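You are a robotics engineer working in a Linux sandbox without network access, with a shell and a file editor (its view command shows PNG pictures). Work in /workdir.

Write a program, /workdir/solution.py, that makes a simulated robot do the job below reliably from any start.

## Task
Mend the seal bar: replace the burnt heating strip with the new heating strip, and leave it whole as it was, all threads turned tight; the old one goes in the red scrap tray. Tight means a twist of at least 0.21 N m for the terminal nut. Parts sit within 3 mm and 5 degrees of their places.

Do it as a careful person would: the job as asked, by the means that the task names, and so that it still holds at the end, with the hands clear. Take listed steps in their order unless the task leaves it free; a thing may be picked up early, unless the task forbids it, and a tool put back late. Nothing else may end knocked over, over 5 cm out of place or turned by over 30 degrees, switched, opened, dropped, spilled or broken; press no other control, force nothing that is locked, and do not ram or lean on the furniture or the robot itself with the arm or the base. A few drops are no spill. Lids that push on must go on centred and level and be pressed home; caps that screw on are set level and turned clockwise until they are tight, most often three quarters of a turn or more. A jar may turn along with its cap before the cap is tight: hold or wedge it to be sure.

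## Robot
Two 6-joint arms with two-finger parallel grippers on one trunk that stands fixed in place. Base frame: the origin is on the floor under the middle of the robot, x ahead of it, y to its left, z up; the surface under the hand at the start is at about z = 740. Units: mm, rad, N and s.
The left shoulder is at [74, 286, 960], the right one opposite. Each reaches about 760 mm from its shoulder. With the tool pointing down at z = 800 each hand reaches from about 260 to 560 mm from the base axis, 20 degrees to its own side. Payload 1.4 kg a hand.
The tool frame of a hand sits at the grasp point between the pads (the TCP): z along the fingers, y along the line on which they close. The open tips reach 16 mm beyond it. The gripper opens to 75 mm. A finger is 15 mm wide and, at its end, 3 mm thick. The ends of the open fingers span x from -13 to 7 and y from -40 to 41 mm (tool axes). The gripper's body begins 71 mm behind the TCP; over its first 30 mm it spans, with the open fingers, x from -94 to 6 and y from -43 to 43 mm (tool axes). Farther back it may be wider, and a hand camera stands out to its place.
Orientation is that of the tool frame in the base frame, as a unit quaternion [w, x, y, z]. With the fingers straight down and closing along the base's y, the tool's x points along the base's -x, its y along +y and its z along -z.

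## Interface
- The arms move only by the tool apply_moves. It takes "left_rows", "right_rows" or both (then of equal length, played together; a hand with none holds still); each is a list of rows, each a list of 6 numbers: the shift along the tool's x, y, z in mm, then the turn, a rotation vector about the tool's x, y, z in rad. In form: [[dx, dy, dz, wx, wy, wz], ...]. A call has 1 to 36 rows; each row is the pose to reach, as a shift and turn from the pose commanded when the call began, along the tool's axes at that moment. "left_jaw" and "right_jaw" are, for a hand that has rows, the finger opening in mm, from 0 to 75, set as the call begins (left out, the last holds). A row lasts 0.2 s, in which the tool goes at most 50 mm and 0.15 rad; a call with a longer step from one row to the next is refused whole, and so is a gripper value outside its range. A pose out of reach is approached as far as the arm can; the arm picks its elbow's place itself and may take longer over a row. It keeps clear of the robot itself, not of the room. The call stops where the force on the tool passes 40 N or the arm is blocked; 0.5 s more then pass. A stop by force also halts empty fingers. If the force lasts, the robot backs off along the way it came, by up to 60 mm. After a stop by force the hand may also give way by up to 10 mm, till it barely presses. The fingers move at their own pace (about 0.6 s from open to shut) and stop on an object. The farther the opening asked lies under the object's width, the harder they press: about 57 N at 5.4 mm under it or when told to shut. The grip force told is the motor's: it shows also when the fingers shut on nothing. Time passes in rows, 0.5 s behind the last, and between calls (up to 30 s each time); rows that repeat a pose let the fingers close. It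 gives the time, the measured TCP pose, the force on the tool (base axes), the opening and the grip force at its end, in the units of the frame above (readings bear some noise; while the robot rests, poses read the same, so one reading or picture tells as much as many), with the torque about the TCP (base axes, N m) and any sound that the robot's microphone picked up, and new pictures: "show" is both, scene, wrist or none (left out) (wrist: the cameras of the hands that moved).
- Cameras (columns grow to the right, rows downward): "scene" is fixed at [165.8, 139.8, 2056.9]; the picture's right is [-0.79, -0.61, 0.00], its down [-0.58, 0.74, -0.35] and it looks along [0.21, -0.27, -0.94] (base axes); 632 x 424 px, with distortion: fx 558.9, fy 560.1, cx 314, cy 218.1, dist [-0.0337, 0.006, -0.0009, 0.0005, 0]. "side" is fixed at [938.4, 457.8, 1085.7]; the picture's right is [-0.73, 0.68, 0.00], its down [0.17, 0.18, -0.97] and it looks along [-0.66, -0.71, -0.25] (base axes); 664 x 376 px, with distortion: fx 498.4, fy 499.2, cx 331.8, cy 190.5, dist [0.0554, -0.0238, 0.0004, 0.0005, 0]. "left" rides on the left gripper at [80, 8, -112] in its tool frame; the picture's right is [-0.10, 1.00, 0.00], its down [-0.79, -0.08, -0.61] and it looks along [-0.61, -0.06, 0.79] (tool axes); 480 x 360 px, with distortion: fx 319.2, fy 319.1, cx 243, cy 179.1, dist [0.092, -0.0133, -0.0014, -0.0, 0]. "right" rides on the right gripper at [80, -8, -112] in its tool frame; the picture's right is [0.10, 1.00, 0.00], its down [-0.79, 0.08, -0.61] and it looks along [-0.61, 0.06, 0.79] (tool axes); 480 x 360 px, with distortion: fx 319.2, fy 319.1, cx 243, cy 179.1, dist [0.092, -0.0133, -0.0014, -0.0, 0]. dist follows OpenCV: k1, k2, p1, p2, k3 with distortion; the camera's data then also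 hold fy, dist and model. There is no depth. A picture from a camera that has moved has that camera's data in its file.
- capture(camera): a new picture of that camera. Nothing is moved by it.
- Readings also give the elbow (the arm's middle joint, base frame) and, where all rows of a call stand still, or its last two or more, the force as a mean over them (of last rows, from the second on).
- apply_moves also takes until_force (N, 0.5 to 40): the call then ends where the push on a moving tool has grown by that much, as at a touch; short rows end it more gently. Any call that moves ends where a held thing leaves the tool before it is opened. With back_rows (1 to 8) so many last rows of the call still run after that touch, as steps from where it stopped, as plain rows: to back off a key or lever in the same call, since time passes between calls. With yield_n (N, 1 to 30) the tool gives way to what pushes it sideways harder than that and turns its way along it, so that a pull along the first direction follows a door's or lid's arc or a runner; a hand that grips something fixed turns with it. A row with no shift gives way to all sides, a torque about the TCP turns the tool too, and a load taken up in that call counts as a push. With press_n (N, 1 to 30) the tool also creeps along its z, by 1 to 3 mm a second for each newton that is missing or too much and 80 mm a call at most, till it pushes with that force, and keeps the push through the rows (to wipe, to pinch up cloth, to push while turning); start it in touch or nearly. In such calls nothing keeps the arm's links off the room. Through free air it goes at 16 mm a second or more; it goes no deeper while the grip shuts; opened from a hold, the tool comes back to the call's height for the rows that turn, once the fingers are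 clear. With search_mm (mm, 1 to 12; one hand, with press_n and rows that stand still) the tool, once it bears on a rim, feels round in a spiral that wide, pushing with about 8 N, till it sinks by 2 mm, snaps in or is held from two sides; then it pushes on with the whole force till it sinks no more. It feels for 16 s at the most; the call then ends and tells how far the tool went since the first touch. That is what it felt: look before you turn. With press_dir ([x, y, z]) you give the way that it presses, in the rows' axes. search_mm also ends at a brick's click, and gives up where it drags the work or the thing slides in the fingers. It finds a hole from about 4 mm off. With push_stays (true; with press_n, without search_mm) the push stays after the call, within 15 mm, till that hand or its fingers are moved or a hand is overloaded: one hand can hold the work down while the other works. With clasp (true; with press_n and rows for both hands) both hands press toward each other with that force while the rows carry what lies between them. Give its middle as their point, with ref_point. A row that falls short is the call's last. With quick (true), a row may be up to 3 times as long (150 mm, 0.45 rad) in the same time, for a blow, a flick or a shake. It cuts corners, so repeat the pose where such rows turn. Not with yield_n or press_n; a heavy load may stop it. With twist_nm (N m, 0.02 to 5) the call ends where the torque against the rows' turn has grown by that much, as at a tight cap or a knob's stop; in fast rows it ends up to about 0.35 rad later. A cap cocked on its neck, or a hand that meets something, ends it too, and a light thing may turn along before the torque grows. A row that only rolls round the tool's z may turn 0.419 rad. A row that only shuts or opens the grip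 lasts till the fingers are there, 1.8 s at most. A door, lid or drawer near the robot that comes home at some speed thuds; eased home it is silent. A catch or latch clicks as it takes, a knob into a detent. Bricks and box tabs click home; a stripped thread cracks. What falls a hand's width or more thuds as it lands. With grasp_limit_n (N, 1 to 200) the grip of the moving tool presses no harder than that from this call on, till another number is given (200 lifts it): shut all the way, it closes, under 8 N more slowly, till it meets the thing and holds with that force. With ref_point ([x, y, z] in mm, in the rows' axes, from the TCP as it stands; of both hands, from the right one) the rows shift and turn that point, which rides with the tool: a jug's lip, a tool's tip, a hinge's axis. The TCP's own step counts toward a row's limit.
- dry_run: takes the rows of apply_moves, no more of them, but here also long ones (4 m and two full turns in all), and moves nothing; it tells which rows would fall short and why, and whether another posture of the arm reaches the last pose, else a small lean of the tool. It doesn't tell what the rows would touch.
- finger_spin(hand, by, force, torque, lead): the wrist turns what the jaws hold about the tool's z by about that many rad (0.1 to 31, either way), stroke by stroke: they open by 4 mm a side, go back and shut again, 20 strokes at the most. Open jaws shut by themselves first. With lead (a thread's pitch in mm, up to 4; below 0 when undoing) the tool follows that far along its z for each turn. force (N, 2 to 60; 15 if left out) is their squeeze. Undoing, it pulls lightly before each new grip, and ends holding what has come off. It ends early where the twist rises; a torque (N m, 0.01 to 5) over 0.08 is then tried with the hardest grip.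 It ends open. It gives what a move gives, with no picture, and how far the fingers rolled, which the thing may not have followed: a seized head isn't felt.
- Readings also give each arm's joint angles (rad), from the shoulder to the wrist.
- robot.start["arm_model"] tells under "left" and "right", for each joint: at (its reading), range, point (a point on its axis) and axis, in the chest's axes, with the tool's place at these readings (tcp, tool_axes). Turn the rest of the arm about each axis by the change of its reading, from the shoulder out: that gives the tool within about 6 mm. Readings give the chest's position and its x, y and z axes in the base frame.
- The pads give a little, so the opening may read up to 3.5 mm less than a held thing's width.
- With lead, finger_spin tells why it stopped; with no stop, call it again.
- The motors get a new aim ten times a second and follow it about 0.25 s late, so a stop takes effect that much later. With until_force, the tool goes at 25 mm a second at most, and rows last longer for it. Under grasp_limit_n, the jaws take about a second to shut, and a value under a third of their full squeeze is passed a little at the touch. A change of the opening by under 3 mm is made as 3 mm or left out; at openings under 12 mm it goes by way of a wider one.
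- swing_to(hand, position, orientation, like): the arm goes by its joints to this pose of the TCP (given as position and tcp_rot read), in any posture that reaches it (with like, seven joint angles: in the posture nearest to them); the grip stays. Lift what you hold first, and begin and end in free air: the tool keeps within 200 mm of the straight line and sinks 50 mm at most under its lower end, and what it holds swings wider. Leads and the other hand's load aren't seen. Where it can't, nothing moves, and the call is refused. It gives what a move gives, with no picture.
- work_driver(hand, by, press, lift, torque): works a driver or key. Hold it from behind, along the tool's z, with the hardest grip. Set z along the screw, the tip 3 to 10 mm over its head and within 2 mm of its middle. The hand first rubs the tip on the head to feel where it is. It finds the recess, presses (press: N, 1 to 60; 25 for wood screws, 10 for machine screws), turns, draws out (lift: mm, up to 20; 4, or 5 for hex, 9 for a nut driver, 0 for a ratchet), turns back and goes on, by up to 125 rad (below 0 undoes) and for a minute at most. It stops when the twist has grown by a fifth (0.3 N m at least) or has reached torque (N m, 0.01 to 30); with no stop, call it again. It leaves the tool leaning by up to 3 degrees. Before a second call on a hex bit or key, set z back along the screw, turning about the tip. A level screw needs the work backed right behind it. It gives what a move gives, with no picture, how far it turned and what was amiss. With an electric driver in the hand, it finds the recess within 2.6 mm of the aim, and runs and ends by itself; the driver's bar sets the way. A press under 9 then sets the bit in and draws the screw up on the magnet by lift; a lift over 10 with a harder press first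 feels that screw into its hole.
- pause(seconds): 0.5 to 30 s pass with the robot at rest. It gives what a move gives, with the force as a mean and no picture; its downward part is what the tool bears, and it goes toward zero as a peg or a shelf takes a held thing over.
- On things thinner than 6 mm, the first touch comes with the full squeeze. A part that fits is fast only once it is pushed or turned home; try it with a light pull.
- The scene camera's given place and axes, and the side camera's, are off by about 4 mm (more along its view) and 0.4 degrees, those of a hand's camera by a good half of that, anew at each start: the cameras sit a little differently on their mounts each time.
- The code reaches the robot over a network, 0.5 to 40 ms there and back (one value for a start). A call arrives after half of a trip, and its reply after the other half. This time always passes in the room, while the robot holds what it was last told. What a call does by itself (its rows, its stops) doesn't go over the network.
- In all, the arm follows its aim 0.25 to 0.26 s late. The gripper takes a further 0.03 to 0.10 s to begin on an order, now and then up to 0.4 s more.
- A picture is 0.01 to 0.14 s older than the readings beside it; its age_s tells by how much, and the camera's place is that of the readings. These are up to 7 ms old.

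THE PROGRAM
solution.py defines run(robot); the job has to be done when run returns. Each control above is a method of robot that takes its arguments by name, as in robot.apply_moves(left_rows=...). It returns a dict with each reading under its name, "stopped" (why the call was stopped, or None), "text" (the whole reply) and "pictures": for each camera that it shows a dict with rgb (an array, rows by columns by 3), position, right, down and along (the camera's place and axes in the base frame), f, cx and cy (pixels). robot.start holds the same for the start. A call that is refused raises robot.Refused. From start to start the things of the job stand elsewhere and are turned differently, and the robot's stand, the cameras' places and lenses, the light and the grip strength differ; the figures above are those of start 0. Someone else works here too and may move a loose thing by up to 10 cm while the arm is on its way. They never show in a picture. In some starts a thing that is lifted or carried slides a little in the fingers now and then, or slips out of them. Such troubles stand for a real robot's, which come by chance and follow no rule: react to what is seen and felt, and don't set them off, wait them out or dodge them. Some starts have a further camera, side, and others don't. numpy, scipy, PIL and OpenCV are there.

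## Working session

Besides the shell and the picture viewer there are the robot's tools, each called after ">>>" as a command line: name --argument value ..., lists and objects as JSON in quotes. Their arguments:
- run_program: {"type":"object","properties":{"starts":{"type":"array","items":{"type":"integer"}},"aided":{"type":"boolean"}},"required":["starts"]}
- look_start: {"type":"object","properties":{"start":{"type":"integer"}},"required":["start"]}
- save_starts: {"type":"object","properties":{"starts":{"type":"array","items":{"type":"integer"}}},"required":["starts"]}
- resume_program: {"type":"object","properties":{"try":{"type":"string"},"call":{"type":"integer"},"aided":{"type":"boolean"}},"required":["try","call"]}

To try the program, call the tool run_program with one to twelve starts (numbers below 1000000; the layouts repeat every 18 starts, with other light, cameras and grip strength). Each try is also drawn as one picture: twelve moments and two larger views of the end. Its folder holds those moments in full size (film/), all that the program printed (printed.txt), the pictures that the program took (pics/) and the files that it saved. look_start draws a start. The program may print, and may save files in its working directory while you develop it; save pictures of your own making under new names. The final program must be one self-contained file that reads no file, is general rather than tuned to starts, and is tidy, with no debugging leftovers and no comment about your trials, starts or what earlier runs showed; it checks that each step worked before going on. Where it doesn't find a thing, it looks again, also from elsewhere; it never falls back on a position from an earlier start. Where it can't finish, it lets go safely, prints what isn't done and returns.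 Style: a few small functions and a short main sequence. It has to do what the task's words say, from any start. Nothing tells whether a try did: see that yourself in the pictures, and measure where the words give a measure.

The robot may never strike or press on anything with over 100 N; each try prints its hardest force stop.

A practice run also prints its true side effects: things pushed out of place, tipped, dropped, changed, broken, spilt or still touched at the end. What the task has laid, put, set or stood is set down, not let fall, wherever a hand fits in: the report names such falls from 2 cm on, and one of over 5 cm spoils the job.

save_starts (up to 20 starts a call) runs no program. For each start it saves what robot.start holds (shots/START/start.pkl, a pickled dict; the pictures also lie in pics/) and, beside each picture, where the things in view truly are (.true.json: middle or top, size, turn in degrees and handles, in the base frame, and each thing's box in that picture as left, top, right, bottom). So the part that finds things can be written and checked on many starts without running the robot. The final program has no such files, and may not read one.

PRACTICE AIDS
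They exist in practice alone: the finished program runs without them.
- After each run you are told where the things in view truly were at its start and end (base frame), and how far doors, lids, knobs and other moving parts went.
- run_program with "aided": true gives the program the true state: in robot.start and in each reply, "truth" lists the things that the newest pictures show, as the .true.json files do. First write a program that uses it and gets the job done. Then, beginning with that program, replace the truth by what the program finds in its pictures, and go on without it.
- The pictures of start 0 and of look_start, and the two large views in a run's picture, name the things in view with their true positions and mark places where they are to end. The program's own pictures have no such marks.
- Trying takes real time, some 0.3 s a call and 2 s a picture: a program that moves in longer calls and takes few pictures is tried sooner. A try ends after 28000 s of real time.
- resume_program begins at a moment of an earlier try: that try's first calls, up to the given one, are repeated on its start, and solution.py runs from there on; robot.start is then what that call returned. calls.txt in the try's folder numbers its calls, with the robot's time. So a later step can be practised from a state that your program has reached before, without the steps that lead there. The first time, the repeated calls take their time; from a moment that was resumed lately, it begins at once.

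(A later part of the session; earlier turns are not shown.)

```bash
cd /workdir; sed -n 210,760p dev/main.py
```

```text
        return norm(self.span * grip[:2, 1])

    def resting(self, place, level):
        """The place, raised or lowered till the part touches the level."""
        return up(place, level - self.at(place).corners()[:, 2].min())

    def fallen(self):
        return self.astray or self.place[2, 2] < 0.999


# ---------------------------------------------------------------- seeing

class View:
    """A picture and the place of its camera."""

    def __init__(self, pic, place=None):
        self.pic, self.rgb, self.f, self.slopes = pic, pic["rgb"].astype(np.float32), pic["f"], {}
        axes = Rotation.from_matrix(np.column_stack([pic["right"], pic["down"], pic["along"]])).as_matrix()
        self.place = pose(pic["position"], axes) if place is None else place

    def pixels(self, xy):
        k1, k2, p1, p2, k3 = self.pic.get("dist", np.zeros(5))
        x, y = xy[..., 0], xy[..., 1]
        r2 = np.minimum(x * x + y * y, 1.5)
        k = 1 + r2 * (k1 + r2 * (k2 + r2 * k3))
        u = x * k + 2 * p1 * x * y + p2 * (r2 + 2 * x * x)
        v = y * k + 2 * p2 * x * y + p1 * (r2 + 2 * y * y)
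        return np.stack([self.f * u + self.pic["cx"], self.pic.get("fy", self.f) * v + self.pic["cy"]], -1)

    def shows(self, xy):
        px = self.pixels(xy)
        return ((px > 3) & (px < np.array(self.rgb.shape[1::-1]) - 4)).all(-1)

    def sample(self, image, xy):
        return cv2.remap(image, self.pixels(xy).astype(np.float32), None, cv2.INTER_LINEAR)

    def slope(self, blur):
        """The colour gradients along columns and rows, relative to the brightness round about."""
        if blur not in self.slopes:
            smooth = cv2.GaussianBlur(self.rgb, (0, 0), blur)
            level = cv2.GaussianBlur(self.rgb, (0, 0), 3 + 1.5 * blur) + 0.18 * self.rgb.mean()
            gain = 2.5 * np.hypot(blur, 1.0) / 8
            self.slopes[blur] = [cv2.Sobel(smooth, cv2.CV_32F, *d) * gain / level for d in ((1, 0), (0, 1))]
        return self.slopes[blur]

    def rays(self, z):
        """The rays to the cells of the map at the level z."""
        c = carry(inv(self.place), np.insert(MAP, 2, z, axis=2))
        return c[..., :2] / np.maximum(c[..., 2:], 1)

    def from_above(self, z):
        """The picture laid out on the map at the level z, in tones relative to the bench's green; nan where unseen."""
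        rgb, shown = self.sample(cv2.GaussianBlur(self.rgb, (0, 0), 0.7), self.rays(z)), self.shows(self.rays(z))
        greenness = 3 * rgb[..., 1] - 2 * rgb[..., 0] - rgb[..., 2]
        bench = np.median(rgb[shown & (greenness >= np.percentile(greenness[shown], 80))], axis=0)
        return np.where(shown[..., None], tone(rgb * np.divide(GREEN, bench)) - tone(GREEN), np.nan)

    def drawn(self, parts, z):
        """The same as it would be with nothing but the parts on the bench."""
        tones = cast(self.place, parts, self.rays(z).reshape(-1, 2))[1] - tone(GREEN)
        return cv2.GaussianBlur(tones.reshape(*MAP.shape[:2], 3), (0, 0), 0.9)


def cast(camera, parts, xy):
    """The depth, tone and normal of what the rays through xy meet first."""
    rays = np.c_[xy, np.ones(len(xy))]
    depth, tones, normal = np.full(len(xy), 1e5), np.tile(tone(GREEN), (len(xy), 1)), np.zeros((len(xy), 3))
    for part in parts:
        T = inv(camera) @ part.place
        for solid in part.solids:
            c, hit = carry(T, solid.corners), np.arange(len(xy))
            if c[:, 2].min() > 1:
                span = c[:, :2] / c[:, 2:]
                hit = np.flatnonzero(((xy >= span.min(0)) & (xy <= span.max(0))).all(1))
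            n = solid.planes[:, :3] @ T[:3, :3].T
            rate = rays[hit] @ n.T + 1e-12
            t = (n @ T[:3, 3] - solid.planes[:, 3]) / rate
            entries = np.where(rate < 0, t, -np.inf)
            enter = entries.max(1)
            good = (enter < np.where(rate > 0, t, np.inf).min(1)) & (enter > 0) & (enter < depth[hit])
            hit, face = hit[good], entries.argmax(1)[good]
            depth[hit], tones[hit], normal[hit] = enter[good], solid.tones[face], n[face]
    return depth, tones, normal


class Outline:
    """The points on the edges of the movers that a view should show, with the change of colour expected at each."""

    def __init__(self, view, movers, others):
        rows = []
        for part in movers:
            T = inv(view.place) @ part.place
            rows.append(np.concatenate([solid.edges for solid in part.solids]) @ T[:3, :3].T)
            rows[-1][:, 0] += T[:3, 3]
        P, along, n1, n2 = np.concatenate(rows).transpose(1, 0, 2)
        front1, front2 = (P * n1).sum(1) < 0, (P * n2).sum(1) < 0
        keep = np.where((n1 * n2).sum(1) < 0.85, front1 | front2, front1 != front2) & (P[:, 2] > 30)
        keep[keep] = view.shows(P[keep, :2] / P[keep, 2:])
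        P, along = P[keep], along[keep]
        xy = P[:, :2] / P[:, 2:]
        step = (along[:, :2] - xy * along[:, 2:]) / P[:, 2:] * view.f
        across = unit(step[:, ::-1] * [1, -1])
        rays = np.concatenate([xy + across * s / view.f for s in (0, -1.5, 1.5)])
        depth, tones, normal = (np.split(a, 3) for a in cast(view.place, movers + others, rays))
        change = tones[2] - tones[1]
        keep = (depth[0] > P[:, 2] - 0.3) & (change.any(1) | (norm(np.cross(normal[1], normal[2]), axis=1) > 0.7))
        brighter = change.mean(1, keepdims=True)
        unsure = np.abs(brighter) < 0.45    # gloss and shade may make either side the brighter one
        seek, either = unit(change - np.where(unsure, 1, 0.8) * brighter), 0.6 * unsure[:, 0]
        contrast = 0.6 * (seek * change).sum(1) + 0.2 * either
        weight = np.minimum(norm(step, axis=1) / 5, 1) * np.minimum(contrast / 0.25, 1)
        self.view, self.P, self.xy, self.across, self.weight = view, P[keep], xy[keep], across[keep], weight[keep]
        self.seek, self.either = np.float32(seek / contrast[:, None])[keep], np.float32(either / contrast)[keep]

    def match(self, xy, blur, pick=slice(None)):
        """How much of the expected change the picture has at xy (guesses by points by 2)."""
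        across = np.float32(self.across[pick])
        slope = sum(self.view.sample(image, xy) * across[:, [k]] for k, image in enumerate(self.view.slope(blur)))
        return np.einsum("hnc,nc->hn", slope, self.seek[pick]) + np.abs(slope @ np.full(3, 1 / 3, "f")) * self.either[pick]

    def motion(self, frame):
        """How the points move in the picture with shifts along and turns about the axes of the frame."""
        F = inv(self.view.place) @ frame
        axes, lever = F[:3, :3].T, self.P - F[:3, 3]
        d = np.stack([np.broadcast_to(a, lever.shape) for a in axes] + [np.cross(a, lever) for a in axes])
        return (d[..., :2] - self.xy * d[..., 2:]) / self.P[:, 2:]

    def measure(self, reach):
        """For each point, the pixels to the nearest fitting edge of the picture and how clear that edge is."""
        s = np.arange(-reach, reach + 0.1, 0.5)
        r = self.match(self.xy + s[:, None, None] * self.across / self.view.f, 0.7)
        peak = (r[1:-1] >= r[:-2]) & (r[1:-1] > r[2:])
        worth = np.where(peak, np.tanh(r[1:-1]), 0) * np.exp(-1.1 * (s[1:-1, None] / reach) ** 2)
        k, i = worth.argmax(0) + 1, np.arange(len(self.xy))
        a, b, c = r[k - 1, i], r[k, i], r[k + 1, i]
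        offset = s[k] + 0.25 * np.clip((a - c) / np.minimum(a - 2 * b + c, -1e-6), -1, 1)
        return offset, np.where(worth.max(0) > 0, np.clip(1.5 * np.tanh(b) - 0.3, 0, 1), 0)

    def guess(self, frame, root, tries):
        """The best of many random motions, refined on ever sharper pictures."""
        rng = np.random.default_rng(0)
        pick = rng.permutation(len(self.P))[:250]
        J, weight = np.tensordot(root.T, self.motion(frame)[:, pick], 1), self.weight[pick]
        pull = (J * self.across[pick]).sum(2) * self.view.f
        guesses = np.r_[np.zeros((1, 6)), rng.normal(size=(tries, 6)) * 1.2]
        for blur, scatter in ((3, 5), (3, 3), (3, 2), (1.5, 1.5), (1.5, 1), (1.5, 0.7), (0.7, 0.5), (0.7, 0.5)):
            r = np.tanh(np.maximum(self.match(self.xy[pick] + np.tensordot(guesses, J, 1), blur, pick), -0.2))
            score = r @ weight / weight.sum() - (0.003 + 0.6 / self.weight.sum()) * (guesses ** 2).sum(1)
            best = guesses[np.argsort(-score)[:30]]
            spread = np.linalg.cholesky(inv(pull @ pull.T / len(pick) * 4 / scatter ** 2 + np.eye(6) * 5 / scatter))
            guesses = np.r_[best, np.repeat(best, 15, 0) + rng.normal(size=(450, 6)) @ spread.T]
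        return root @ best[0]


def fit(view, movers, others, frame, doubt, tries=600):
    """Lays the outline of the movers on the picture, within the doubt about their pose along the axes of the frame.
    Gives the motion that does it, the share of the outline that was found and what that tells about the pose."""
    x, prior = np.zeros(6), inv(doubt)
    for reach in [0, 0] * (tries > 0) + [4, 3, 2.5, 2.5]:
        motion, here = frame @ pose(x[:3], x[3:]) @ inv(frame), frame @ pose(x[:3])
        outline = Outline(view, [part.moved(motion) for part in movers], others)
        if outline.weight.sum() < 6:
            return np.eye(4), 0.0, np.zeros((6, 6))
        if not reach:
            x += outline.guess(here, np.linalg.cholesky(doubt) * (0.4 if x.any() else 1), tries)
            continue
        offset, clear = outline.measure(reach)
        J, step = (outline.motion(here) * outline.across).sum(2).T * view.f, np.zeros(6)
        for _ in range(6):
            w = outline.weight * clear / (1 + ((offset - J @ step) / (reach / 4)) ** 2)
            info = J.T @ (J * w[:, None])
            step = np.linalg.solve(info + prior, J.T @ (w * offset) - prior @ x)
        x += step
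    share = outline.weight @ (clear * (np.abs(offset - J @ step) < 1.2)) / (outline.weight.sum() + 2)
    return frame @ pose(x[:3], x[3:]) @ inv(frame), share, info


def wary_fit(view, movers, others, frame, narrow, wide, margin):
    """The fit within the narrow doubt, unless one within the wide doubt finds more of the outline by the margin."""
    near = fit(view, movers, others, frame, narrow, 1000)
    far = fit(view, movers, others, frame, wide, 3000) if near[1] + margin < 0.8 else near
    return far if far[1] > near[1] + margin else near


def likely_places(view, movers, odds, backdrop=None):
    """Some places for the first mover at which a drawing of all the movers best explains how the picture differs from
    a backdrop, or from the bare bench. Each comes with its likeness, weighted by the odds of its cell of the map."""
    origin = movers[0].place[:3, 3]
    corners = np.concatenate([part.corners() for part in movers])
    size = int(norm(corners - origin, axis=1).max() / CELL) + 6
    grid = (np.indices((2 * size + 1,) * 2) - size) * CELL
    depth, tones, _ = cast(pose(origin + [0, 0, 5000], (np.pi, 0, 0)), movers, grid.reshape(2, -1).T * [1, -1] / 5000)
    solid, by_hue = (depth < 1e4).reshape(grid.shape[1:]), np.eye(3) - 0.2
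    drawing = np.dstack([(tones - tone(GREEN)).reshape(*solid.shape, 3) @ by_hue, solid, distance_transform_edt(~solid) < 3])
    drawing = cv2.GaussianBlur(np.float32(drawing), (0, 0), 0.7)
    level = origin[2] + 5000 - np.median(depth[depth < 1e4])
    behind = np.nan_to_num(backdrop(level)) @ by_hue if backdrop else np.zeros((*odds.shape, 3))
    change = np.nan_to_num(view.from_above(level)) @ by_hue - behind
    seen = np.float32(np.dstack([2 * change, -2 * dot(change, behind), dot(change, change), -2 * behind, dot(behind, behind)]))
    best, yaws = np.zeros((2, *MAP.shape[:2]))
    for yaw in np.arange(-np.pi / len(movers[0].turns), np.pi / len(movers[0].turns), 2.0 / size):
        turned = cv2.warpAffine(drawing, cv2.getRotationMatrix2D((size, size), np.degrees(yaw), 1), solid.shape)
        tones, covered, near = np.split(turned, [3, 4], axis=2)
        kernels = np.dstack([tones, covered, near, tones * covered, covered ** 2])
        sums = [cv2.filter2D(seen[..., k], -1, kernels[..., k]) for k in range(9)]
        likeness = odds * sum(sums[:4]) / (sum(sums[4:]) + 1.05 * (tones ** 2).sum())
        yaws[likeness > best], best = yaw, np.maximum(best, likeness)
    for _ in range(4):
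        cell = np.unravel_index(best.argmax(), best.shape)
        if best[cell] > 0.35:
            yield best[cell], flat(*MAP[cell], 0, yaws[cell]) @ flat(*-origin[:2]) @ movers[0].place
        best[norm(MAP - MAP[cell], axis=2) < 30] = 0


def search(view, movers, others, odds):
    """Motions that bring the movers to where the picture seems to show them, each with how surely it does."""
    for likeness, place in likely_places(view, movers, odds):
        rough = place @ inv(movers[0].place)
        fine, share, _ = fit(view, [part.moved(rough) for part in movers], others, pose(place[:3, 3]), loose(6, 1.5))
        yield (likeness + share) / 2, fine @ rough


# ---------------------------------------------------------------- the arms

class Errors:
    """Learns from sightings how far a hand truly is from where it is read. It is a Gaussian process over the offsets
    of the joints, their sag under the hand's weight, an offset of the whole stand and one of the tool. The joints'
    offsets also change with the posture and partly with each move."""
    FIXED = np.r_[np.radians([0.6, 0.6, 0.6, 2.5, 1.5, 3.3]), np.radians([0, 0.15, 0.15, 0.7, 0.5, 0.5]),
                  10, 10, 3, np.radians([0.6, 0.6, 0.3]), 2, 2, 2.5, np.radians([0.25, 0.25, 0.25])] ** 2
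    BY_POSTURE = np.r_[np.radians([0.13, 0.15, 0.08, 0.12, 0.2, 0.2]), np.zeros(18)] ** 2
    PASSING = np.r_[np.radians([0.13, 0.07, 0.04, 0.06, 0.06, 0.06]), np.zeros(18)] ** 2

    def __init__(self):
        self.states, self.errors, self.noises = [np.zeros((0, 6)), np.zeros(0), np.zeros((0, 6, 24))], [], []
        self.inverse, self.weights = np.zeros((0, 0)), np.zeros(0)

    def kinship(self, a, b):
        apart = ((a[0][:, None] - b[0]) ** 2).sum(2)[..., None]
        fresh = 0.7 ** np.abs(a[1][:, None] - b[1])[..., None]
        shared = self.FIXED + self.BY_POSTURE * np.exp(-apart) + self.PASSING * np.exp(-10 * apart) * fresh
        blocks = (a[2][:, None] * shared[:, :, None]) @ b[2].transpose(0, 2, 1)
        return blocks.transpose(0, 2, 1, 3).reshape(6 * len(a[0]), 6 * len(b[0]))

    def mean(self, state):
        return self.kinship(state, self.states) @ self.weights

    def doubt(self, state):
        k = self.kinship(state, self.states)
        return self.kinship(state, state) - k @ self.inverse @ k.T

    def learn(self, state, error, noise):
        self.states = [np.concatenate(pair)[-120:] for pair in zip(self.states, state)]
        self.errors, self.noises = [*self.errors, error][-120:], [*self.noises, noise][-120:]
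        self.inverse = inv(self.kinship(self.states, self.states) + block_diag(*self.noises))
        self.weights = self.inverse @ np.concatenate(self.errors)


class Arm:
    """One arm. Its goals are true poses of the tool; it allows for the errors of its readings and for friction."""
< truncated lines 261-270 >
...s = unit(axes @ chest[:3, :3].T), carry(chest, points)
        self.tool = chest @ pose(model["tcp"], Rotation.from_matrix(np.transpose(model["tool_axes"])).as_matrix())
        self.errors, self.moves, self.bias, self.link = Errors(), 0, np.zeros(6), self.zero[0]
        self.load = self.width = self.hold = self.gripped = self.aside = self.view = self.other = None
        self.halt(start)
        self.mount = inv(self.where()) @ View(start["pictures"][side]).place

    def chain(self, q):
        """The tool's pose as read at the joint angles q, and its Jacobian."""
        T, axes, points, turns = np.eye(4), [], [], Rotation.from_rotvec(self.axes * (q - self.zero)[:, None])
        for axis, point, R in zip(self.axes, self.points, turns.as_matrix()):
            axes.append(T[:3, :3] @ axis)
            points.append(carry(T, point))
            T = T @ pose(point - R @ point, R)
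        T = T @ self.tool
        return T, np.c_[np.cross(axes, T[:3, 3] - np.array(points)), axes].T

    def solve(self, goal, q, rounds=30):
        """Joint angles near q at which the tool is read at the goal, and by how much they miss it."""
        scale = np.array([1, 1, 1, 200, 200, 200.0])
        for _ in range(rounds):
            T, J = self.chain(q)
            miss, J = gap(goal, T) * scale, J * scale[:, None]
            if norm(miss) < 0.02:
                break
            give = inv(J.T @ J + 9 * np.eye(6))
            step = give @ J.T @ miss
            step += give[2] / give[2, 2] * max(0, self.STRETCHED - q[2] - step[2])
            q = np.clip(q + step / max(1, 2 * np.abs(step).max()), *self.limits.T)
        return q, norm(miss)

    def bearing(self, p):
        return np.arctan2(p[1] - self.points[0, 1], p[0] - self.points[0, 0])

    def strain(self, T, heights):
        """How badly a pose of the tool suits the arm: stretched, twisted, near the robot or near other things."""
        corners = carry(T, [(97, 0, -111), (55, 0, -70), (6, 50, -70), (6, -50, -70), (-94, 35, -56), (-94, -35, -56)])
        bearing = self.bearing(T[:3, 3])
        backwards = (flat(yaw=-bearing) @ T)[1, 1] < -0.3
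        far = norm(carry(T, (0, 0, -200))[:2] - self.points[0, :2]) > 540
        room = min(norm(corners[0, :2] - self.points[0, :2]) - 80, (np.abs(corners) - BEAM).max(1).min())
        ahead = (np.abs(T[:3, 3]) - BEAM)[:2].max()
        if backwards or far or room < 0 or ahead < 10:
            return np.inf
        q, miss = self.solve(T, np.array([bearing * self.axes[0, 2], 0.6, 1.4, 1.0, np.pi / 2, 0]), 6)
        q, miss = self.solve(self.misread(T, q), q, 6)
        if miss > 0.5 or (np.abs(q[:, None] - self.limits) < 0.17).any():
            return np.inf
        overlap = max(heights[cell_of(p)] + 5 - p[2] for p in corners)
        close = max(0, 1 - room / 30) ** 2 * 2 + (max(0, 75 - ahead) / 70) ** 2
        return 6 * max(0, 1.2 - q[2]) ** 2 + 0.15 * q[5] ** 2 + close + (overlap > 0) * (3 + overlap / 4)

    def effort(self, T, heights):
        """The strain of working at a pose and of hovering over it."""
        strain = self.strain(T, heights)
        return strain if strain == np.inf else strain + 0.3 * min(15, self.strain(up(T, TABLE + CARRY + 25 - T[2, 3]), heights))

    def read(self, reply):
        """Takes in the readings of a reply and gives the angles of the motors."""
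        def get(name):
            return np.array(reply[f"{self.side}_{name}"], float)
        T = pose(get("position"), Rotation.from_quat(np.roll(get("tcp_rot"), -1)).as_matrix())
        motors = self.solve(T, get("joint angles")[self.JOINTS])[0]
        self.link = np.clip(self.link, motors[0] - self.PLAY, motors[0] + self.PLAY)
        self.q, self.opening, self.twist = np.r_[self.link, motors[1:]], float(get("opening")), get("moment")[2]
        self.place_load()
        return motors

    def halt(self, reply):
        """After a stop the robot aims at about where the arm has got to; what that is off by has to be learnt anew."""
        self.aim, self.gain = self.read(reply), 0.6

    def state(self, q):
        """The posture, the count of moves and how each source of error moves the tool."""
        T, J = self.chain(q)
        weight = (levered(T[:3, :3] @ (-5, 0, -110)) @ J)[2] / 100
        sources = np.c_[J, J * weight, levered(T[:3, 3] - [400, 0, TABLE]), block_diag(T[:3, :3], T[:3, :3])]
        return q[None], np.array([self.moves]), sources[None]

    def where(self):
        return nudge(self.chain(self.q)[0], self.errors.mean(self.state(self.q)))

    def misread(self, T, q):
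        """The pose that is read when the tool is truly at T, in a posture near q."""
        return nudge(T, -self.errors.mean(self.state(q)))

    def place_load(self):
        if self.load:
            self.load.place = self.where() @ self.hold

    def pinches(self):
        """Whether the fingers are shut on something of the width that they were after."""
        return -3.5 < self.opening - self.width < 0.7

    def holds(self):
        return self.load is not None and abs(self.opening - self.width) < 4

    def unload(self, place):
        """Notes that the load now rests at the place, and gives it."""
        part, self.load = self.load, None
        part.place, part.astray = place, False
        return part

    def holding(self, place, z=0.0, spot=(0, 0), rise=0.0, sway=0.0):
        """The pose of the tool that has the load z over a place and at a spot along that place's axes. The far end of a
        long load is higher by `rise` and to the side by `sway`."""
        tail = self.load.tail
        turn = np.array([0, -rise, sway]) / (2 * tail or np.inf)
        return up(place, z) @ pose((spot[0] - tail, spot[1], 0), turn) @ flat(tail) @ inv(self.hold)

    def hand(self):
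        T = self.where()
        return [Part("finger", FINGERS[s], T @ flat(y=s * self.opening / 2)) for s in ENDS] + [Part("palm", PALM, T)]

    def polar(self, T):
        """A pose as its bearing, its heading from there, and the shift and turn that are left without these two."""
        bearing = self.bearing(T[:3, 3])
        T = inv(flat(*self.points[0], bearing)) @ T
        heading = np.arctan2(-T[0, 1], T[1, 1])
        return np.r_[bearing, heading, T[:3, 3], gap(flat(yaw=-heading) @ T, DOWN)[3:]]

    def track(self, goals, pace):
        """The joint angles along a way through the goals that curves round the shoulder."""
        T, q, path = self.where(), self.q, []
        for goal in goals:
            start, end, v = self.polar(T), self.polar(goal), gap(goal, T)
            count = int(max(norm(v[:3]) / pace, norm(v[3:]) / 0.14, abs(sum((end - start)[:2])) / 0.14)) + 1
            for bearing, heading, *rest in np.linspace(start, end, count + 1)[1:]:
                point = flat(*self.points[0], bearing) @ flat(*rest[:3], heading) @ pose(turn=rest[3:]) @ DOWN
                for _ in range(2):
                    q, miss = self.solve(self.misread(point, q), q)
                if miss > 15:
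                    raise Mishap(f"the {self.side} arm cannot reach its goal")
                path.append(q)
            T = goal
        return path

    def led(self, path):
        """Adds to each joint the lead that its friction asks for."""
        reach = norm(self.where()[:2, 3] - self.points[0, :2])
        slack = np.array([6.5, 3 + 0.025 * reach, 7, 5, 5.7, 5.3]) * 1e-3
        lead, aims = np.clip(self.aim - self.bias - self.q, -slack, slack), []
        for before, q in zip([self.q] + path, path):
            lead = np.clip(lead + (q - before) / 0.0015 * slack, -slack, slack)
            aims.append(q + lead + self.bias)
        return aims

    def split(self, a, b):
        v = gap(self.chain(a)[0], self.chain(b)[0])
        if norm(v[:3]) < 48 and norm(v[3:]) < 0.148:
            return [b]
        return self.split(a, (a + b) / 2) + self.split((a + b) / 2, b)

    def send(self, aims, **options):
        """Plays the aims of the joints as rows. Gives why they were stopped, if they were."""
        while aims:
            steps = [q for a, b in zip([self.aim] + aims, aims) for q in self.split(a, b)]
            back, batch, aims = inv(self.chain(self.aim)[0]), steps[:36], steps[36:]
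            rows = [gap(back @ self.chain(q)[0], np.eye(4)).round(7).tolist() for q in batch]
            reply = self.robot.apply_moves(**{f"{self.side}_rows": rows}, **options)
            self.moves += 1
            if reply["stopped"]:
                self.halt(reply)
                self.other.halt(reply)
                return reply["stopped"]
            if "out of reach" in reply["text"]:
                self.halt(reply)
                continue
            for self.aim in batch:
                self.link = np.clip(self.link, self.aim[0] - 2 * self.PLAY, self.aim[0] + 2 * self.PLAY)
            self.read(reply)
        return None

    def move(self, *goals, pace=35.0, jaw=None, twist=None):
        """Sets the fingers, if asked to, and then passes through the goals. Only a given twist may cut that short."""
        path, options = self.track(goals, pace), {}
        if jaw is not None:
            options[f"{self.side}_jaw"] = float(jaw)
        if twist:
            options["twist_nm"] = twist
        stopped = self.send([self.aim] * (jaw is not None) + self.led(path), **options)
        if stopped and not twist:
            raise Mishap(stopped)
        return path

    def goto(self, *goals, **options):
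        """A move through free air, from which the arm also learns how it sags."""
        before = self.q
        target = self.move(*goals, **options)[-1]
        self.bias += self.gain * np.clip(target - self.q, -0.012, 0.012) * (np.abs(self.q - before) > 0.004)
        self.gain = max(0.2, 0.75 * self.gain)

    def rise(self, pace=20.0):
        """Straight up, till the fingertips or what they hold can pass over everything on the bench."""
        lowest = self.load.corners()[:, 2].min() if self.load else self.where()[2, 3] - 15
        if lowest < TABLE + CARRY - 5:
            self.move(up(self.where(), TABLE + CARRY - lowest), pace=pace)

    def folded(self, bearing):
        return flat(*self.points[0, :2], 0, bearing) @ pinch((190, 0, TABLE + 250))

    def tuck(self, aside=0.0):
        """Folds the arm up near its shoulder, out of the way of the other arm and of the scene camera."""
        self.rise()
        bearing = self.waiting - aside * np.sign(self.points[0, 1])
        self.goto(self.folded(self.bearing(self.where()[:3, 3])), self.folded(bearing), pace=45)
        self.aside = aside

    def picture(self):
        """Takes a picture by the hand's camera. The fingertips in the first one tell how the camera sits."""
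        self.view = View(self.robot.capture(camera=self.side)["pictures"][self.side], self.where() @ self.mount)
        if not self.errors.errors:
            T, hand = self.where(), self.hand()
            frame = pose(self.view.place[:3, 3], T[:3, :3])
            motion, share, _ = fit(self.view, hand[:2], hand[2:], frame, leeway(2.5, 2.5, 2.5, 0, 0, 0))
            if share > 0.35:
                self.mount = inv(motion @ T) @ self.view.place
                self.view.place = T @ self.mount

    def doubt(self):
        return 2 * self.errors.doubt(self.state(self.q)) + leeway(0.5, 0.5, 0.5, 0.15, 0.15, 0.15)

    def learn(self, seen, info, doubt):
        """Takes in the pose at which the tool was seen, given a doubt about the things that showed it."""
        noise = 2 * inv(info + inv(leeway(50, 50, 50, 10, 10, 10))) + leeway(0.18, 0.18, 0.18, 0.08, 0.08, 0.08)
        self.errors.learn(self.state(self.q), gap(seen, self.chain(self.q)[0]), noise + doubt)
        self.place_load()
        self.view.place = self.where() @ self.mount

    def orient(self, firm, slack, others):
        """Corrects the arm by the firm parts in the last picture; the slack ones help to find them. Tells whether they
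        were seen clearly."""
        T, others, doubt = self.where(), others + self.hand(), self.doubt()
        wide = 6 * doubt + leeway(2, 2, 2, 0.7, 0.7, 0.7) if self.errors.errors else doubt
        rough, share, _ = wary_fit(self.view, firm + slack, others, pose(T[:3, 3]), doubt, wide, 0.04)
        firm, slack = ([part.moved(rough) for part in parts] for parts in (firm, slack))
        fine, sure, info = fit(self.view, firm, slack + others, pose((rough @ T)[:3, 3]), leeway(3, 3, 3, 1, 1, 1), 0)
        clear = min(share, sure) > SEEN and max(share, sure) > CLEAR
        if clear:
            self.learn(inv(fine @ rough) @ T, info, 0)
        return clear

    def sight(self, movers, others, doubt, tries=600, least=SEEN):
        """Fits standing parts to the last picture and shares the misfit out between the arm's error and the parts'
        place. Gives the motion that corrects that place, or None if the picture does not show them."""
        T, place = self.where(), movers[0].place
        there, back = levered(place[:3, 3] - T[:3, 3]), levered(T[:3, 3] - place[:3, 3])
        both = doubt + there @ self.doubt() @ there.T
        motion, share, info = fit(self.view, movers, others + self.hand(), pose(place[:3, 3]), both, tries)
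        if share < least:
            return None
        self.learn(nudge(T, -back @ gap(motion @ place, place)), there.T @ info @ there, back @ doubt @ back.T)
        free = np.diag(doubt) > np.diag(leeway(0.2, 0.2, 0.2, 0.01, 0.01, 0.01))
        return nudge(place, gap(self.where() @ inv(T) @ motion @ place, place) * free) @ inv(place)

    def sight_load(self, others):
        """Finds how the load sits in the fingers; it may have slid. The pitch of a long load does not show."""
        T, others = self.where(), others + self.hand()
        if not self.holds():
            raise Mishap(f"the {self.load.name} has left the fingers")
        self.load.place = T @ self.gripped
        firm, slid = leeway(1, 0.4, 0.5, 0.4, 0.4, 0.4), leeway(3, 0.4, 5, 0.5, 0.5 if self.load.tail else 5, 0.5)
        pads = T @ flat(z=12)
        motion, share, _ = wary_fit(self.view, [self.load], others, pads, firm, slid, 0.15)
        if share > SEEN:
            self.hold = inv(T) @ motion @ self.load.place
            if norm(gap(motion @ pads, pads)[:3]) > 3:
                self.gripped = self.hold
        self.place_load()


# ---------------------------------------------------------------- the bench

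class Bench:
    """What is on the bench, and what the arms can do with it."""

    def __init__(self, robot):
        self.robot, self.arms = robot, [Arm(robot, "left", 0.0), Arm(robot, "right", -1.45)]
        self.arms[1].other, self.arms[0].other = self.arms
        self.top, self.jig, self.bar = Part("bench top", [], np.eye(4)), Part("jig", JIG), Part("seal bar", BAR)
        self.tray, self.rest = Part("scrap tray", TRAY), Part("strip rest", REST)
        self.new = Part("new strip", NEW_STRIP, span=(338, 14), grips=[((-134, 0, -5), 0)],
```

```bash
cd /workdir; sed -n 760,1130p dev/main.py
```

```text
        self.new = Part("new strip", NEW_STRIP, span=(338, 14), grips=[((-134, 0, -5), 0)],
                        seat=flat(z=36), rims=(STUD_TOP, SHANK), tail=STUD)
        self.old = Part("burnt strip", OLD_STRIP, span=(338, 14), grips=[((x, 0, -4.5), 0) for x in (-40, 40, 100)],
                        seat=flat(z=36), tail=STUD)
        self.cover = Part("cover", COVER, falls=[(90, 0), (-90, 0), (180, 0)], span=(288, 22), grips=[((-120, 0, 4), 0)],
                          core=(0, 0, 8), seat=flat(z=27), rims=[40], tail=144)
        self.clamps = [Part("end clamp", CLAMP, turns=1, falls=[(90, 0), (-90, 0), (180, 0), (0, -90)], span=(39, 26),
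                            grips=[((2, 0, 2), 0), ((2, 0, 2), np.pi)], core=(6.5, 0, 7),
                            spare=[((6.5, 0, 2), np.pi / 2), ((6.5, 0, 2), -np.pi / 2)],
                            seat=flat(end * STUD, 0, 40, np.pi * (end > 0)), rims=(STUD_TOP, SHANK)) for end in ENDS]
        self.nuts = [Part("terminal nut", NUT, turns=12, falls=[(0, 35), (0, 90), (0, 180)], span=(28, 28),
                          grips=[((0, 0, 2.5), 0)], core=(0, 0, 10.5),
                          seat=flat(end * STUD, 0, SHANK), rims=[STUD_TOP]) for end in ENDS]
        self.mounted = [self.bar, self.old, self.cover, *self.clamps, *self.nuts]
        self.parts, self.strange, self.at_first = [], np.zeros(MAP.shape[:2]), None
        self.attempt, self.dice = 0, np.random.default_rng(0)

    def but(self, *parts):
        return [part for part in self.parts if part not in parts]

    def whim(self):
        """A random cost that makes a step go another way after it has failed twice."""
        return 0.6 * max(0, self.attempt - 1) * self.dice.random()

    def heights(self, *ignored):
        """For each cell of the map, the top of the highest thing within 30 mm; unknown things count as tall."""
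        top = TABLE + 100.0 * self.strange
        for part in self.but(*ignored):
            for solid in part.solids:
                corners, inside = carry(part.place, solid.corners), np.zeros(top.shape, np.uint8)
                cv2.fillConvexPoly(inside, cv2.convexHull(np.int32([cell_of(c)[::-1] for c in corners])), 1)
                top = np.maximum(top, inside * corners[:, 2].max())
        return cv2.dilate(top, cv2.getStructuringElement(cv2.MORPH_ELLIPSE, (2 * int(30 / CELL) + 1,) * 2))

    def cramped(self):
        """For each cell of the map, the share of its surroundings that is taken up by other things or hard to reach."""
        reach = np.min([norm(MAP - arm.points[0, :2], axis=2) for arm in self.arms], axis=0)
        hard = np.pad((self.heights() > TABLE + CARRY)[1:-1, 1:-1], 1, constant_values=True) | (abs(reach - 390) > 190)
        return cv2.GaussianBlur(np.float32(hard), (0, 0), 70 / CELL, borderType=cv2.BORDER_REPLICATE)

    def tops(self, points, ignored):
        """The height of whatever stands at each of the points."""
        depth = cast(pose((0, 0, TABLE + 5e4), (np.pi, 0, 0)), self.but(ignored), points[:, :2] * (1, -1) / 5e4)[0]
        return TABLE + np.maximum(0, 5e4 - depth)

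    def spots(self, part):
        """The places at which a part can lie on a free patch of the bench."""
        room = distance_transform_edt(np.pad(self.heights(part)[1:-1, 1:-1] == TABLE, 1)) * CELL > (3 if part.tail else 14)
        spots = [flat(*p, TABLE, k * np.pi / 8) for p in MAP[::10, ::10][room[::10, ::10]] for k in range(16)]
        line = np.outer(np.linspace(-part.tail, part.tail, 7 if part.tail else 1), (1, 0, 0))
        return [spot for spot in spots if all(room[cell_of(p)] for p in carry(spot, line))]

    # ------------------------------------------------------------ looking

    def overviews(self):
        """Pictures of the whole bench by the scene camera: with the idle arms tucked away, and with them elsewhere."""
        for aside in (0.0, 0.7, 0.0):
            for arm in self.arms:
                if not arm.load and arm.aside != aside:
                    arm.tuck(aside)
            yield View(self.robot.capture(camera="scene")["pictures"]["scene"])

    def find(self, movers, near=None, view=None):
        """Finds parts anywhere on the bench, or within reach of a place, and gives the picture that showed them."""
        others, stand = self.but(*movers), Part("stand", STAND, np.eye(4))
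        odds = MAP[..., 0] > 0 if near is None else norm(MAP - near[:2, 3], axis=2) < 150
        for view in chain([view] if view else [], self.overviews()):
            worth, motion = max(search(view, movers, [*others, stand], odds), key=lambda f: f[0], default=(0, None))
            if worth > 0.55:
                for part in movers:
                    part.place = motion @ part.place
                self.parts = others + movers
                return view
        raise Mishap(f"the {movers[0].name} is not to be seen")

    def survey(self):
        for part in self.mounted:
            part.place = up(part.seat, TABLE)
        self.jig.place, self.tray.place, self.rest.place, self.new.place = (flat(z=TABLE + z) for z in (0, 0, 0, 14))
        view = self.find([self.jig, *self.mounted])
        view = self.find([self.tray], view=view)
        view = self.find([self.new], view=view)
        view = self.find([self.rest], self.new.place, view)
        tones = cv2.medianBlur(np.float32(np.nan_to_num(view.from_above(TABLE), nan=-9)), 3)
        green = (np.abs(tones - tones.mean(2, keepdims=True)).max(2) < 0.07) & (np.abs(tones.mean(2) + 0.1) < 0.5)
        self.strange = cv2.morphologyEx(np.uint8(~green & (self.heights() == TABLE)), cv2.MORPH_OPEN, np.ones((3, 3)))
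        self.at_first = view, [part.moved(np.eye(4)) for part in self.parts]

    def look(self, arm, *targets):
        """Takes a picture by the hand, and by it corrects the arm, the bar, the targets and the load. Tells whether the
        bar was seen clearly."""
        arm.picture()
        firm = [part for part in self.mounted if part is self.bar or part in self.nuts and part not in targets]
        slack = [part for part in self.mounted if part not in firm and (part.tail or part not in targets)]
        clear = arm.orient([self.jig, *firm], slack, self.but(self.jig, *firm, *slack))
        if not arm.errors.errors:
            raise Mishap(f"the {arm.side} hand does not see the jig")
        if clear:
            centred = self.jig.place @ inv(self.bar.place)    # the bar has a little play in its jig
            motion = arm.sight([part.moved(centred) for part in firm], self.but(*firm), loose(0.8, 0.3), 0, CLEAR)
            for part in self.mounted if motion is not None else []:
                part.place = motion @ centred @ part.place
        for part in targets:
            if part in self.clamps and part in self.mounted:
                swivels = [self.bar.place @ part.seat @ turn for turn in YAWS]
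                part.place = self.likeliest(arm, part, self.doubt(part), swivels)[0]
            self.pin(arm, part, self.doubt(part), FAINT if part.fallen() else SEEN)
            if part in self.mounted:
                part.place[2, 3] = max(part.place[2, 3], TABLE + part.seat[2, 3])
        if arm.load:
            arm.sight_load(self.but(arm.load))
        return clear

    def doubt(self, part, mm=4):
        """How far a part may be from where it is thought to be."""
        if part in self.mounted and part in self.nuts:
            return leeway(0.5, 0.5, 2, 0, 0, 0)
        axes = block_diag(flat(yaw=heading_of(part.place))[:3, :3], part.place[:3, :3])
        if part in self.mounted and part is self.cover:
            return axes @ leeway(6, 1.5, 0.1, 0, 0, 0.7) @ axes.T
        if part.astray:
            return axes @ leeway(mm, mm, mm / 2, 8, *((3, 1.5) if part.tail else (8, 8))) @ axes.T
        return loose(1.5 if part in self.mounted else mm, 10 if part in self.clamps + self.nuts else 0.7)

    def likeliest(self, arm, part, doubt, guesses):
        """The place near one of the guesses at which a part fits the hand's last picture best, and how well it does."""
        def tried(T):
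            motion, share, _ = fit(arm.view, [part.at(T)], self.but(part) + arm.hand(), pose(T[:3, 3]), doubt)
            return motion @ T, share - 0.03 * (part in self.mounted) * norm(gap(T, part.place)[3:])

        return max(map(tried, guesses), key=lambda found: found[1])

    def pin(self, arm, part, doubt, least):
        """Corrects the place of a part by the hand's last picture."""
        motion = arm.sight([part], self.but(part), doubt, 600, least)
        part.lost = motion is None
        if part.lost:
            raise Mishap(f"the {part.name} is not seen at its place")
        part.place = motion @ part.place

    def vantages(self, arms, part, points, away):
        """Arms and their poses for a look at one of some points of a part, the best first. It shows best from its side,
        except for the end of a long one."""
        heights, views = self.heights(), []
        for arm, p, heading, lean in product(arms, carry(part.place, points), np.linspace(-1.2, 1.2, 5), LEANS[:5]):
            T = pinch(p, arm.bearing(p) + heading, lean) @ flat(30, 0, -away)
            askance = lean ** 4 if part.tail else 1 - abs(T[:3, 1] @ part.place[:3, 0]) + abs(lean - 0.5)
            views.append((arm.strain(T, heights) + askance + 0.6 * (arm.aside is not None) + self.whim(), arm, T))
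        return [(arm, T) for cost, arm, T in sorted(views, key=lambda view: view[0]) if cost < np.inf]

    def peer(self, part, points):
        """Looks from some way off at one of some points of a part. Gives the arm."""
        for arm, T in self.vantages(self.arms, part, points, 100)[:3]:
            with suppress(Mishap):
                self.use(arm, T[:3, 3])
                arm.goto(T, jaw=45)
                self.look(arm)
                return arm
        raise Mishap(f"neither hand can look at the {part.name}")

    def hanging(self, part):
        """The ways in which a small part near a stud may hang aslant on its tip."""
        tips = [self.bar.place @ up(clamp.seat, STUD_TOP - 6 - clamp.seat[2, 3]) for clamp in self.clamps]
        slants = [flat(yaw=yaw) @ pose(turn=(roll, 0.65, 0)) for yaw, roll in product(np.linspace(-0.6, 0.6, 5), repeat=2)]
        return [tip @ slant for tip in tips for slant in slants if not part.tail and norm((tip - part.place)[:2, 3]) < 50]

    def examine(self, part):
        """Finds how a part lies that may have fallen over or onto something."""
        for least in SEEN, CLEAR if self.attempt < 3 else SEEN:
            arm = self.peer(part, [np.add(part.core, (0.85 * end * part.tail, 0, 0)) for end in ENDS])
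            below = self.tops(carry(part.place, np.concatenate([solid.edges[:, 0] for solid in part.solids])), part)
            levels = np.unique(np.percentile(below, (10, 60, 97), method="nearest").round())
            middle = flat(*carry(part.place, part.core)[:2], 0, heading_of(part.place))
            guesses = [part.resting(middle @ turn @ rest @ pose(-np.array(part.core)), z)
                       for turn, rest, z in product(YAWS[:1] if part.tail else YAWS, part.rests, levels)]
            last, part.astray = part.place, False
            part.place, level_share = self.likeliest(arm, part, self.doubt(part, 7), guesses)
            if levels.max() > TABLE:
                part.astray = True
                place, share = self.likeliest(arm, part, self.doubt(part, 7), [last, part.place, *guesses, *self.hanging(part)])
                part.astray = share > level_share + 0.08
                part.place = place if part.astray else part.place
            self.pin(arm, part, self.doubt(part, 7), least)

    def use(self, arm, p):
        """Clears the way for an arm to work at p. The first time, it learns its errors by looking at the jig."""
        self.withdraw(arm)
        arm.rise()
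        if arm.aside is not None:
            arm.goto(arm.folded(np.clip(arm.bearing(p) * arm.axes[0, 2], 0, 1) * arm.axes[0, 2]), pace=45, jaw=45)
        arm.aside = None
        if not arm.errors.errors:
            for _, T in self.vantages([arm], self.bar, [(x, 0, 30) for x in (-130, 130)], 140)[:3]:
                with suppress(Mishap):
                    arm.goto(T)
                    return self.look(arm)

    # ------------------------------------------------------------ taking and putting

    def crowding(self, part, T):
        """How much stands where the fingers have to go to take the part, or between them."""
        half = part.width(inv(part.place) @ T) / 2
        points = carry(T, [(x, side * y, z) for z in range(14, -70, -7) for x in (6, 0.9 * z - 21)
                           for y in np.linspace(half - 6, half + 15 - z / 4, 5) for side in ENDS])
        room = np.maximum(points[:, 2] - 3, part.corners()[:, 2].min() + 2) - self.tops(points, part)
        return np.sqrt(-0.5 * room[room < 0].sum())

    def plan(self, part, support, places):
        """The easiest way to move a part to one of the places on a support: its cost, the arm, the grip, the turn of the
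        part and the number of the place."""
        def awkward(T):    # a long part had better not be swung round
            way, swing = norm((T - part.place)[:2, 3]), abs(T[:3, 0] @ part.place[:3, 1])
            return way / 1000 + (part.tail * swing / 35 if part.tail else 3 * cramped[cell_of(T[:3, 3])])

        heights, cramped, places = self.heights(part), self.cramped(), [support.place @ place for place in places]
        best, ways = (np.inf,), sorted((awkward(T), k) for k, T in enumerate(places))
        grips = part.grips if support is self.bar or part in self.mounted else [*part.grips, *part.spare]
        for lean, arm, (point, heading) in product([*LEANS, *TILTS[:2]], self.arms, grips):
            grip = pinch(point, heading, lean)
            cost, turn = min(((arm.effort(part.place @ t @ grip, heights), t) for t in part.turns), key=lambda c: c[0])
            cost += lean ** 2 + 8 * (lean < 0) + 0.1 * (arm.aside is not None) + self.whim()
            cost += self.crowding(part, part.place @ turn @ grip)
            for way, k in ways:
                if cost + way >= best[0]:
                    break
                best = min(best, (cost + way + arm.effort(places[k] @ grip, heights), arm, grip, turn, k), key=lambda b: b[0])
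        if best[0] == np.inf:
            raise Mishap(f"neither arm can move the {part.name}")
        return best

    def cost(self, part, support, places):
        with suppress(Mishap):
            return self.plan(part, support, places)[0]
        return np.inf

    def approach(self, arm, part, grip):
        """Brings the open fingers round the part, looking on the way."""
        self.use(arm, part.place[:3, 3])
        high, arm.width = up(part.place @ grip @ flat(z=-40), 20), part.width(grip)
        arm.goto(up(high, max(0, TABLE + CARRY + 15 - high[2, 3])), jaw=arm.width + 16)
        self.look(arm, part)
        arm.goto(up(part.place @ grip, 18), pace=20)
        self.look(arm, part)
        goal = part.place @ grip
        arm.goto(goal, pace=6)
        sag = gap(goal, arm.where())[2]
        if sag > 3:    # a stretched arm may come to rest too low
            arm.move(up(goal, 18), up(goal, sag - 1.5), pace=6)

    def take(self, arm, part, grip):
        self.approach(arm, part, grip)
        arm.move(jaw=0)
        part.lost = not arm.pinches()
        if part.lost:
            raise Mishap(f"the fingers missed the {part.name}")
        offset = gap(inv(arm.where()) @ part.place @ grip, np.eye(4)) * [1, 0, 1, 0, 1, 0]
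        arm.hold = arm.gripped = nudge(np.eye(4), offset) @ inv(grip)
        arm.load, part.lay = part, part.place
        self.mounted = [other for other in self.mounted if other is not part]
        arm.rise(pace=7)
        self.look(arm)

    def let_go(self, arm, part):
        """Opens the fingers and looks whether the part stays at its place, or how it has tipped."""
        arm.move(arm.where())
        arm.move(up(arm.where(), 25), pace=10, jaw=arm.width + 16)
        if part.fallen():
            self.examine(part)
        else:
            self.look(arm, part)

    def put(self, arm, support, place):
        """Sets the load down at a place on the support. What has to end under the beam is slid there, tail first."""
        def over(height, slid=1.0):
            return arm.holding(support.place @ place, height, (way * (1 - slid), 0), 25 * (way > 0 and height > 10))

        goal = support.place @ place
        way = max(0, BEAM[0] + 15 - carry(goal, (-arm.load.tail, 0, 0))[0]) / max(goal[0, 0], 0.5)
        arm.goto(over(CARRY - 5, 0))
        arm.goto(over(30, 0), pace=20)
        self.look(arm, *([support] if support is self.tray and way < 60 else []))    # from farther ahead it is out of view
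        arm.goto(over(16, 0), over(16), pace=15)
        arm.move(over(10), over(-4), pace=5)
        self.let_go(arm, arm.unload(support.place @ place))

    def offset(self, part, seat):
        """Where a part, or the tail of a long one, is from a seat on the bar."""
        return carry(inv(self.bar.place @ seat) @ part.place, (-part.tail, 0, 0)) + (part.tail, 0, 0)

    def poised(self, arm, seat, height, spot=(0, 0), far=None, sway=0.0):
        """The pose of the tool that has the load at a height over a seat on the bar. The far end of a long load stays
        clear of the rims unless its height is given."""
        far = max(arm.load.rims[0], height) + 8 if far is None else far
        return arm.holding(self.bar.place @ seat, height, spot, far - height, sway)

    def tap(self, arm, seat, rim, last, spot):
        """Lifts the load over a rim, lowers it at another spot and tells where from the rim's middle it is then read."""
        arm.move(*[self.poised(arm, seat, rim + z, xy) for z, xy in ((4.5, last), (4.5, spot), (-6.5, spot))], pace=4)
        return self.offset(arm.load, up(seat, rim))

    def sink(self, arm, seat, rim, last, middle):
        """Taps round the middle till the load sinks below a rim, and gives the spot where it did. Where the rim is felt
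        to be higher than thought, the seat is raised to match."""
        for spot in TAPS + middle:
            felt, last = self.tap(arm, seat, rim, last, spot), spot
            if felt[2] < -3.4 and norm(felt[:2]) < (8 if arm.load.tail else BESIDE):
                return spot
            seat[2, 3] += max(felt[2], 0)
        raise Mishap(f"the {arm.load.name} does not go on")

    def descend(self, arm, seat, floor):
        """Feels the load's way down to the floor over its seat. A first tap beside the mark tells the true level. A long
        part goes tail first, as the camera shows that end; its far end sways as it sinks, till it catches."""
        part = arm.load
        backwards, sideways = (inv(self.bar.place @ seat) @ arm.where())[:2, :2].T
        middle = -0.8 * backwards    # a load looks a little farther off than it is
        spot = middle + 6.5 * sideways
        seat = up(seat, max(-3, self.tap(arm, seat, part.rims[0], spot, spot)[2]))
        for rim in part.rims:
            spot = middle = self.sink(arm, seat, rim, spot, middle)
        if part.tail:
            arm.move(*[self.poised(arm, seat, 2.5 + (rim - 8) * 0.8 ** k, spot + (np.sin(1.3 * k), 0),
                                   (part.rims[0] + 8) * (1 - k / 32), 5 * np.sin(0.8 * k) * np.sin(0.1 * k) ** 0.5)
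                       for k in range(32)])
            arm.move(self.poised(arm, seat, -1.5, spot, far=-1), pace=5)
        else:    # a clamp is kept off the cover's end
            arm.move(self.poised(arm, seat, floor - 3.5, spot - (2.5 * (part in self.clamps), 0)), pace=3)
        arm.picture()
        arm.sight_load(self.but(part))
        if self.offset(part, seat)[2] > floor + (5 if part.tail else 2.7):
            raise Mishap(f"the {part.name} does not go down")
        if part in self.nuts and self.look(arm) and norm(self.offset(part, seat)[:2]) > BESIDE:
            raise Mishap("the nut has gone down beside its stud")

    def thread(self, arm, seat):
        """Brings the load over a stud, or the cover over the strip, and leaves it on its seat."""
        part, floor = arm.load, NUT_TURNS * (arm.load in self.nuts)
        arm.goto(self.poised(arm, seat, CARRY + 5 - seat[2, 3]))
        self.look(arm)
        arm.goto(self.poised(arm, seat, part.rims[0] + (16 if part is self.cover else 8)), pace=12)
        if not self.look(arm):
            raise Mishap("the bar is not seen clearly")
        self.descend(arm, seat, floor)
        self.mounted.append(arm.unload(up(self.bar.place @ seat, floor)))
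        if part is self.cover:
            self.centre(arm, seat)
        self.let_go(arm, part)
        if part is self.cover and abs(self.offset(part, seat)[0]) > 2.5:
            raise Mishap("the cover leaves no room for a clamp")
        if part.tail:
            self.check_far_end(part)

    def centre(self, arm, seat):
        """Slides the cover on the bar till it leaves room for both clamps. It looks a little farther off than it is."""
        for _ in range(4):
            self.look(arm, self.cover)
            miss, before = self.offset(self.cover, seat)[:2] - (0.6, 0), arm.where()
            if abs(miss[0]) < 0.8:
                break
            arm.move(pose(-self.cover.place[:3, :2] @ miss) @ before)
            self.cover.place = flat(*gap(arm.where(), before)[:2]) @ self.cover.place

    def check_far_end(self, part):
        arm = self.peer(part, [(part.tail - 10, 0, 0)])
        level, caught = leeway(1.5, 1, 0.7, 0.3, 0.1, 0.2), leeway(1.5, 1, 0.7, 2, 3, 1)
        motion = wary_fit(arm.view, [part], self.but(part) + arm.hand(), part.place @ flat(-part.tail), level, caught, 0.12)[0]
        if 2 * part.tail * (motion @ part.place)[2, 0] > 9:
            raise Mishap(f"the far end of the {part.name} is not down")

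    def transfer(self, part, support, places):
        """Moves a part to one of the places on the support."""
```

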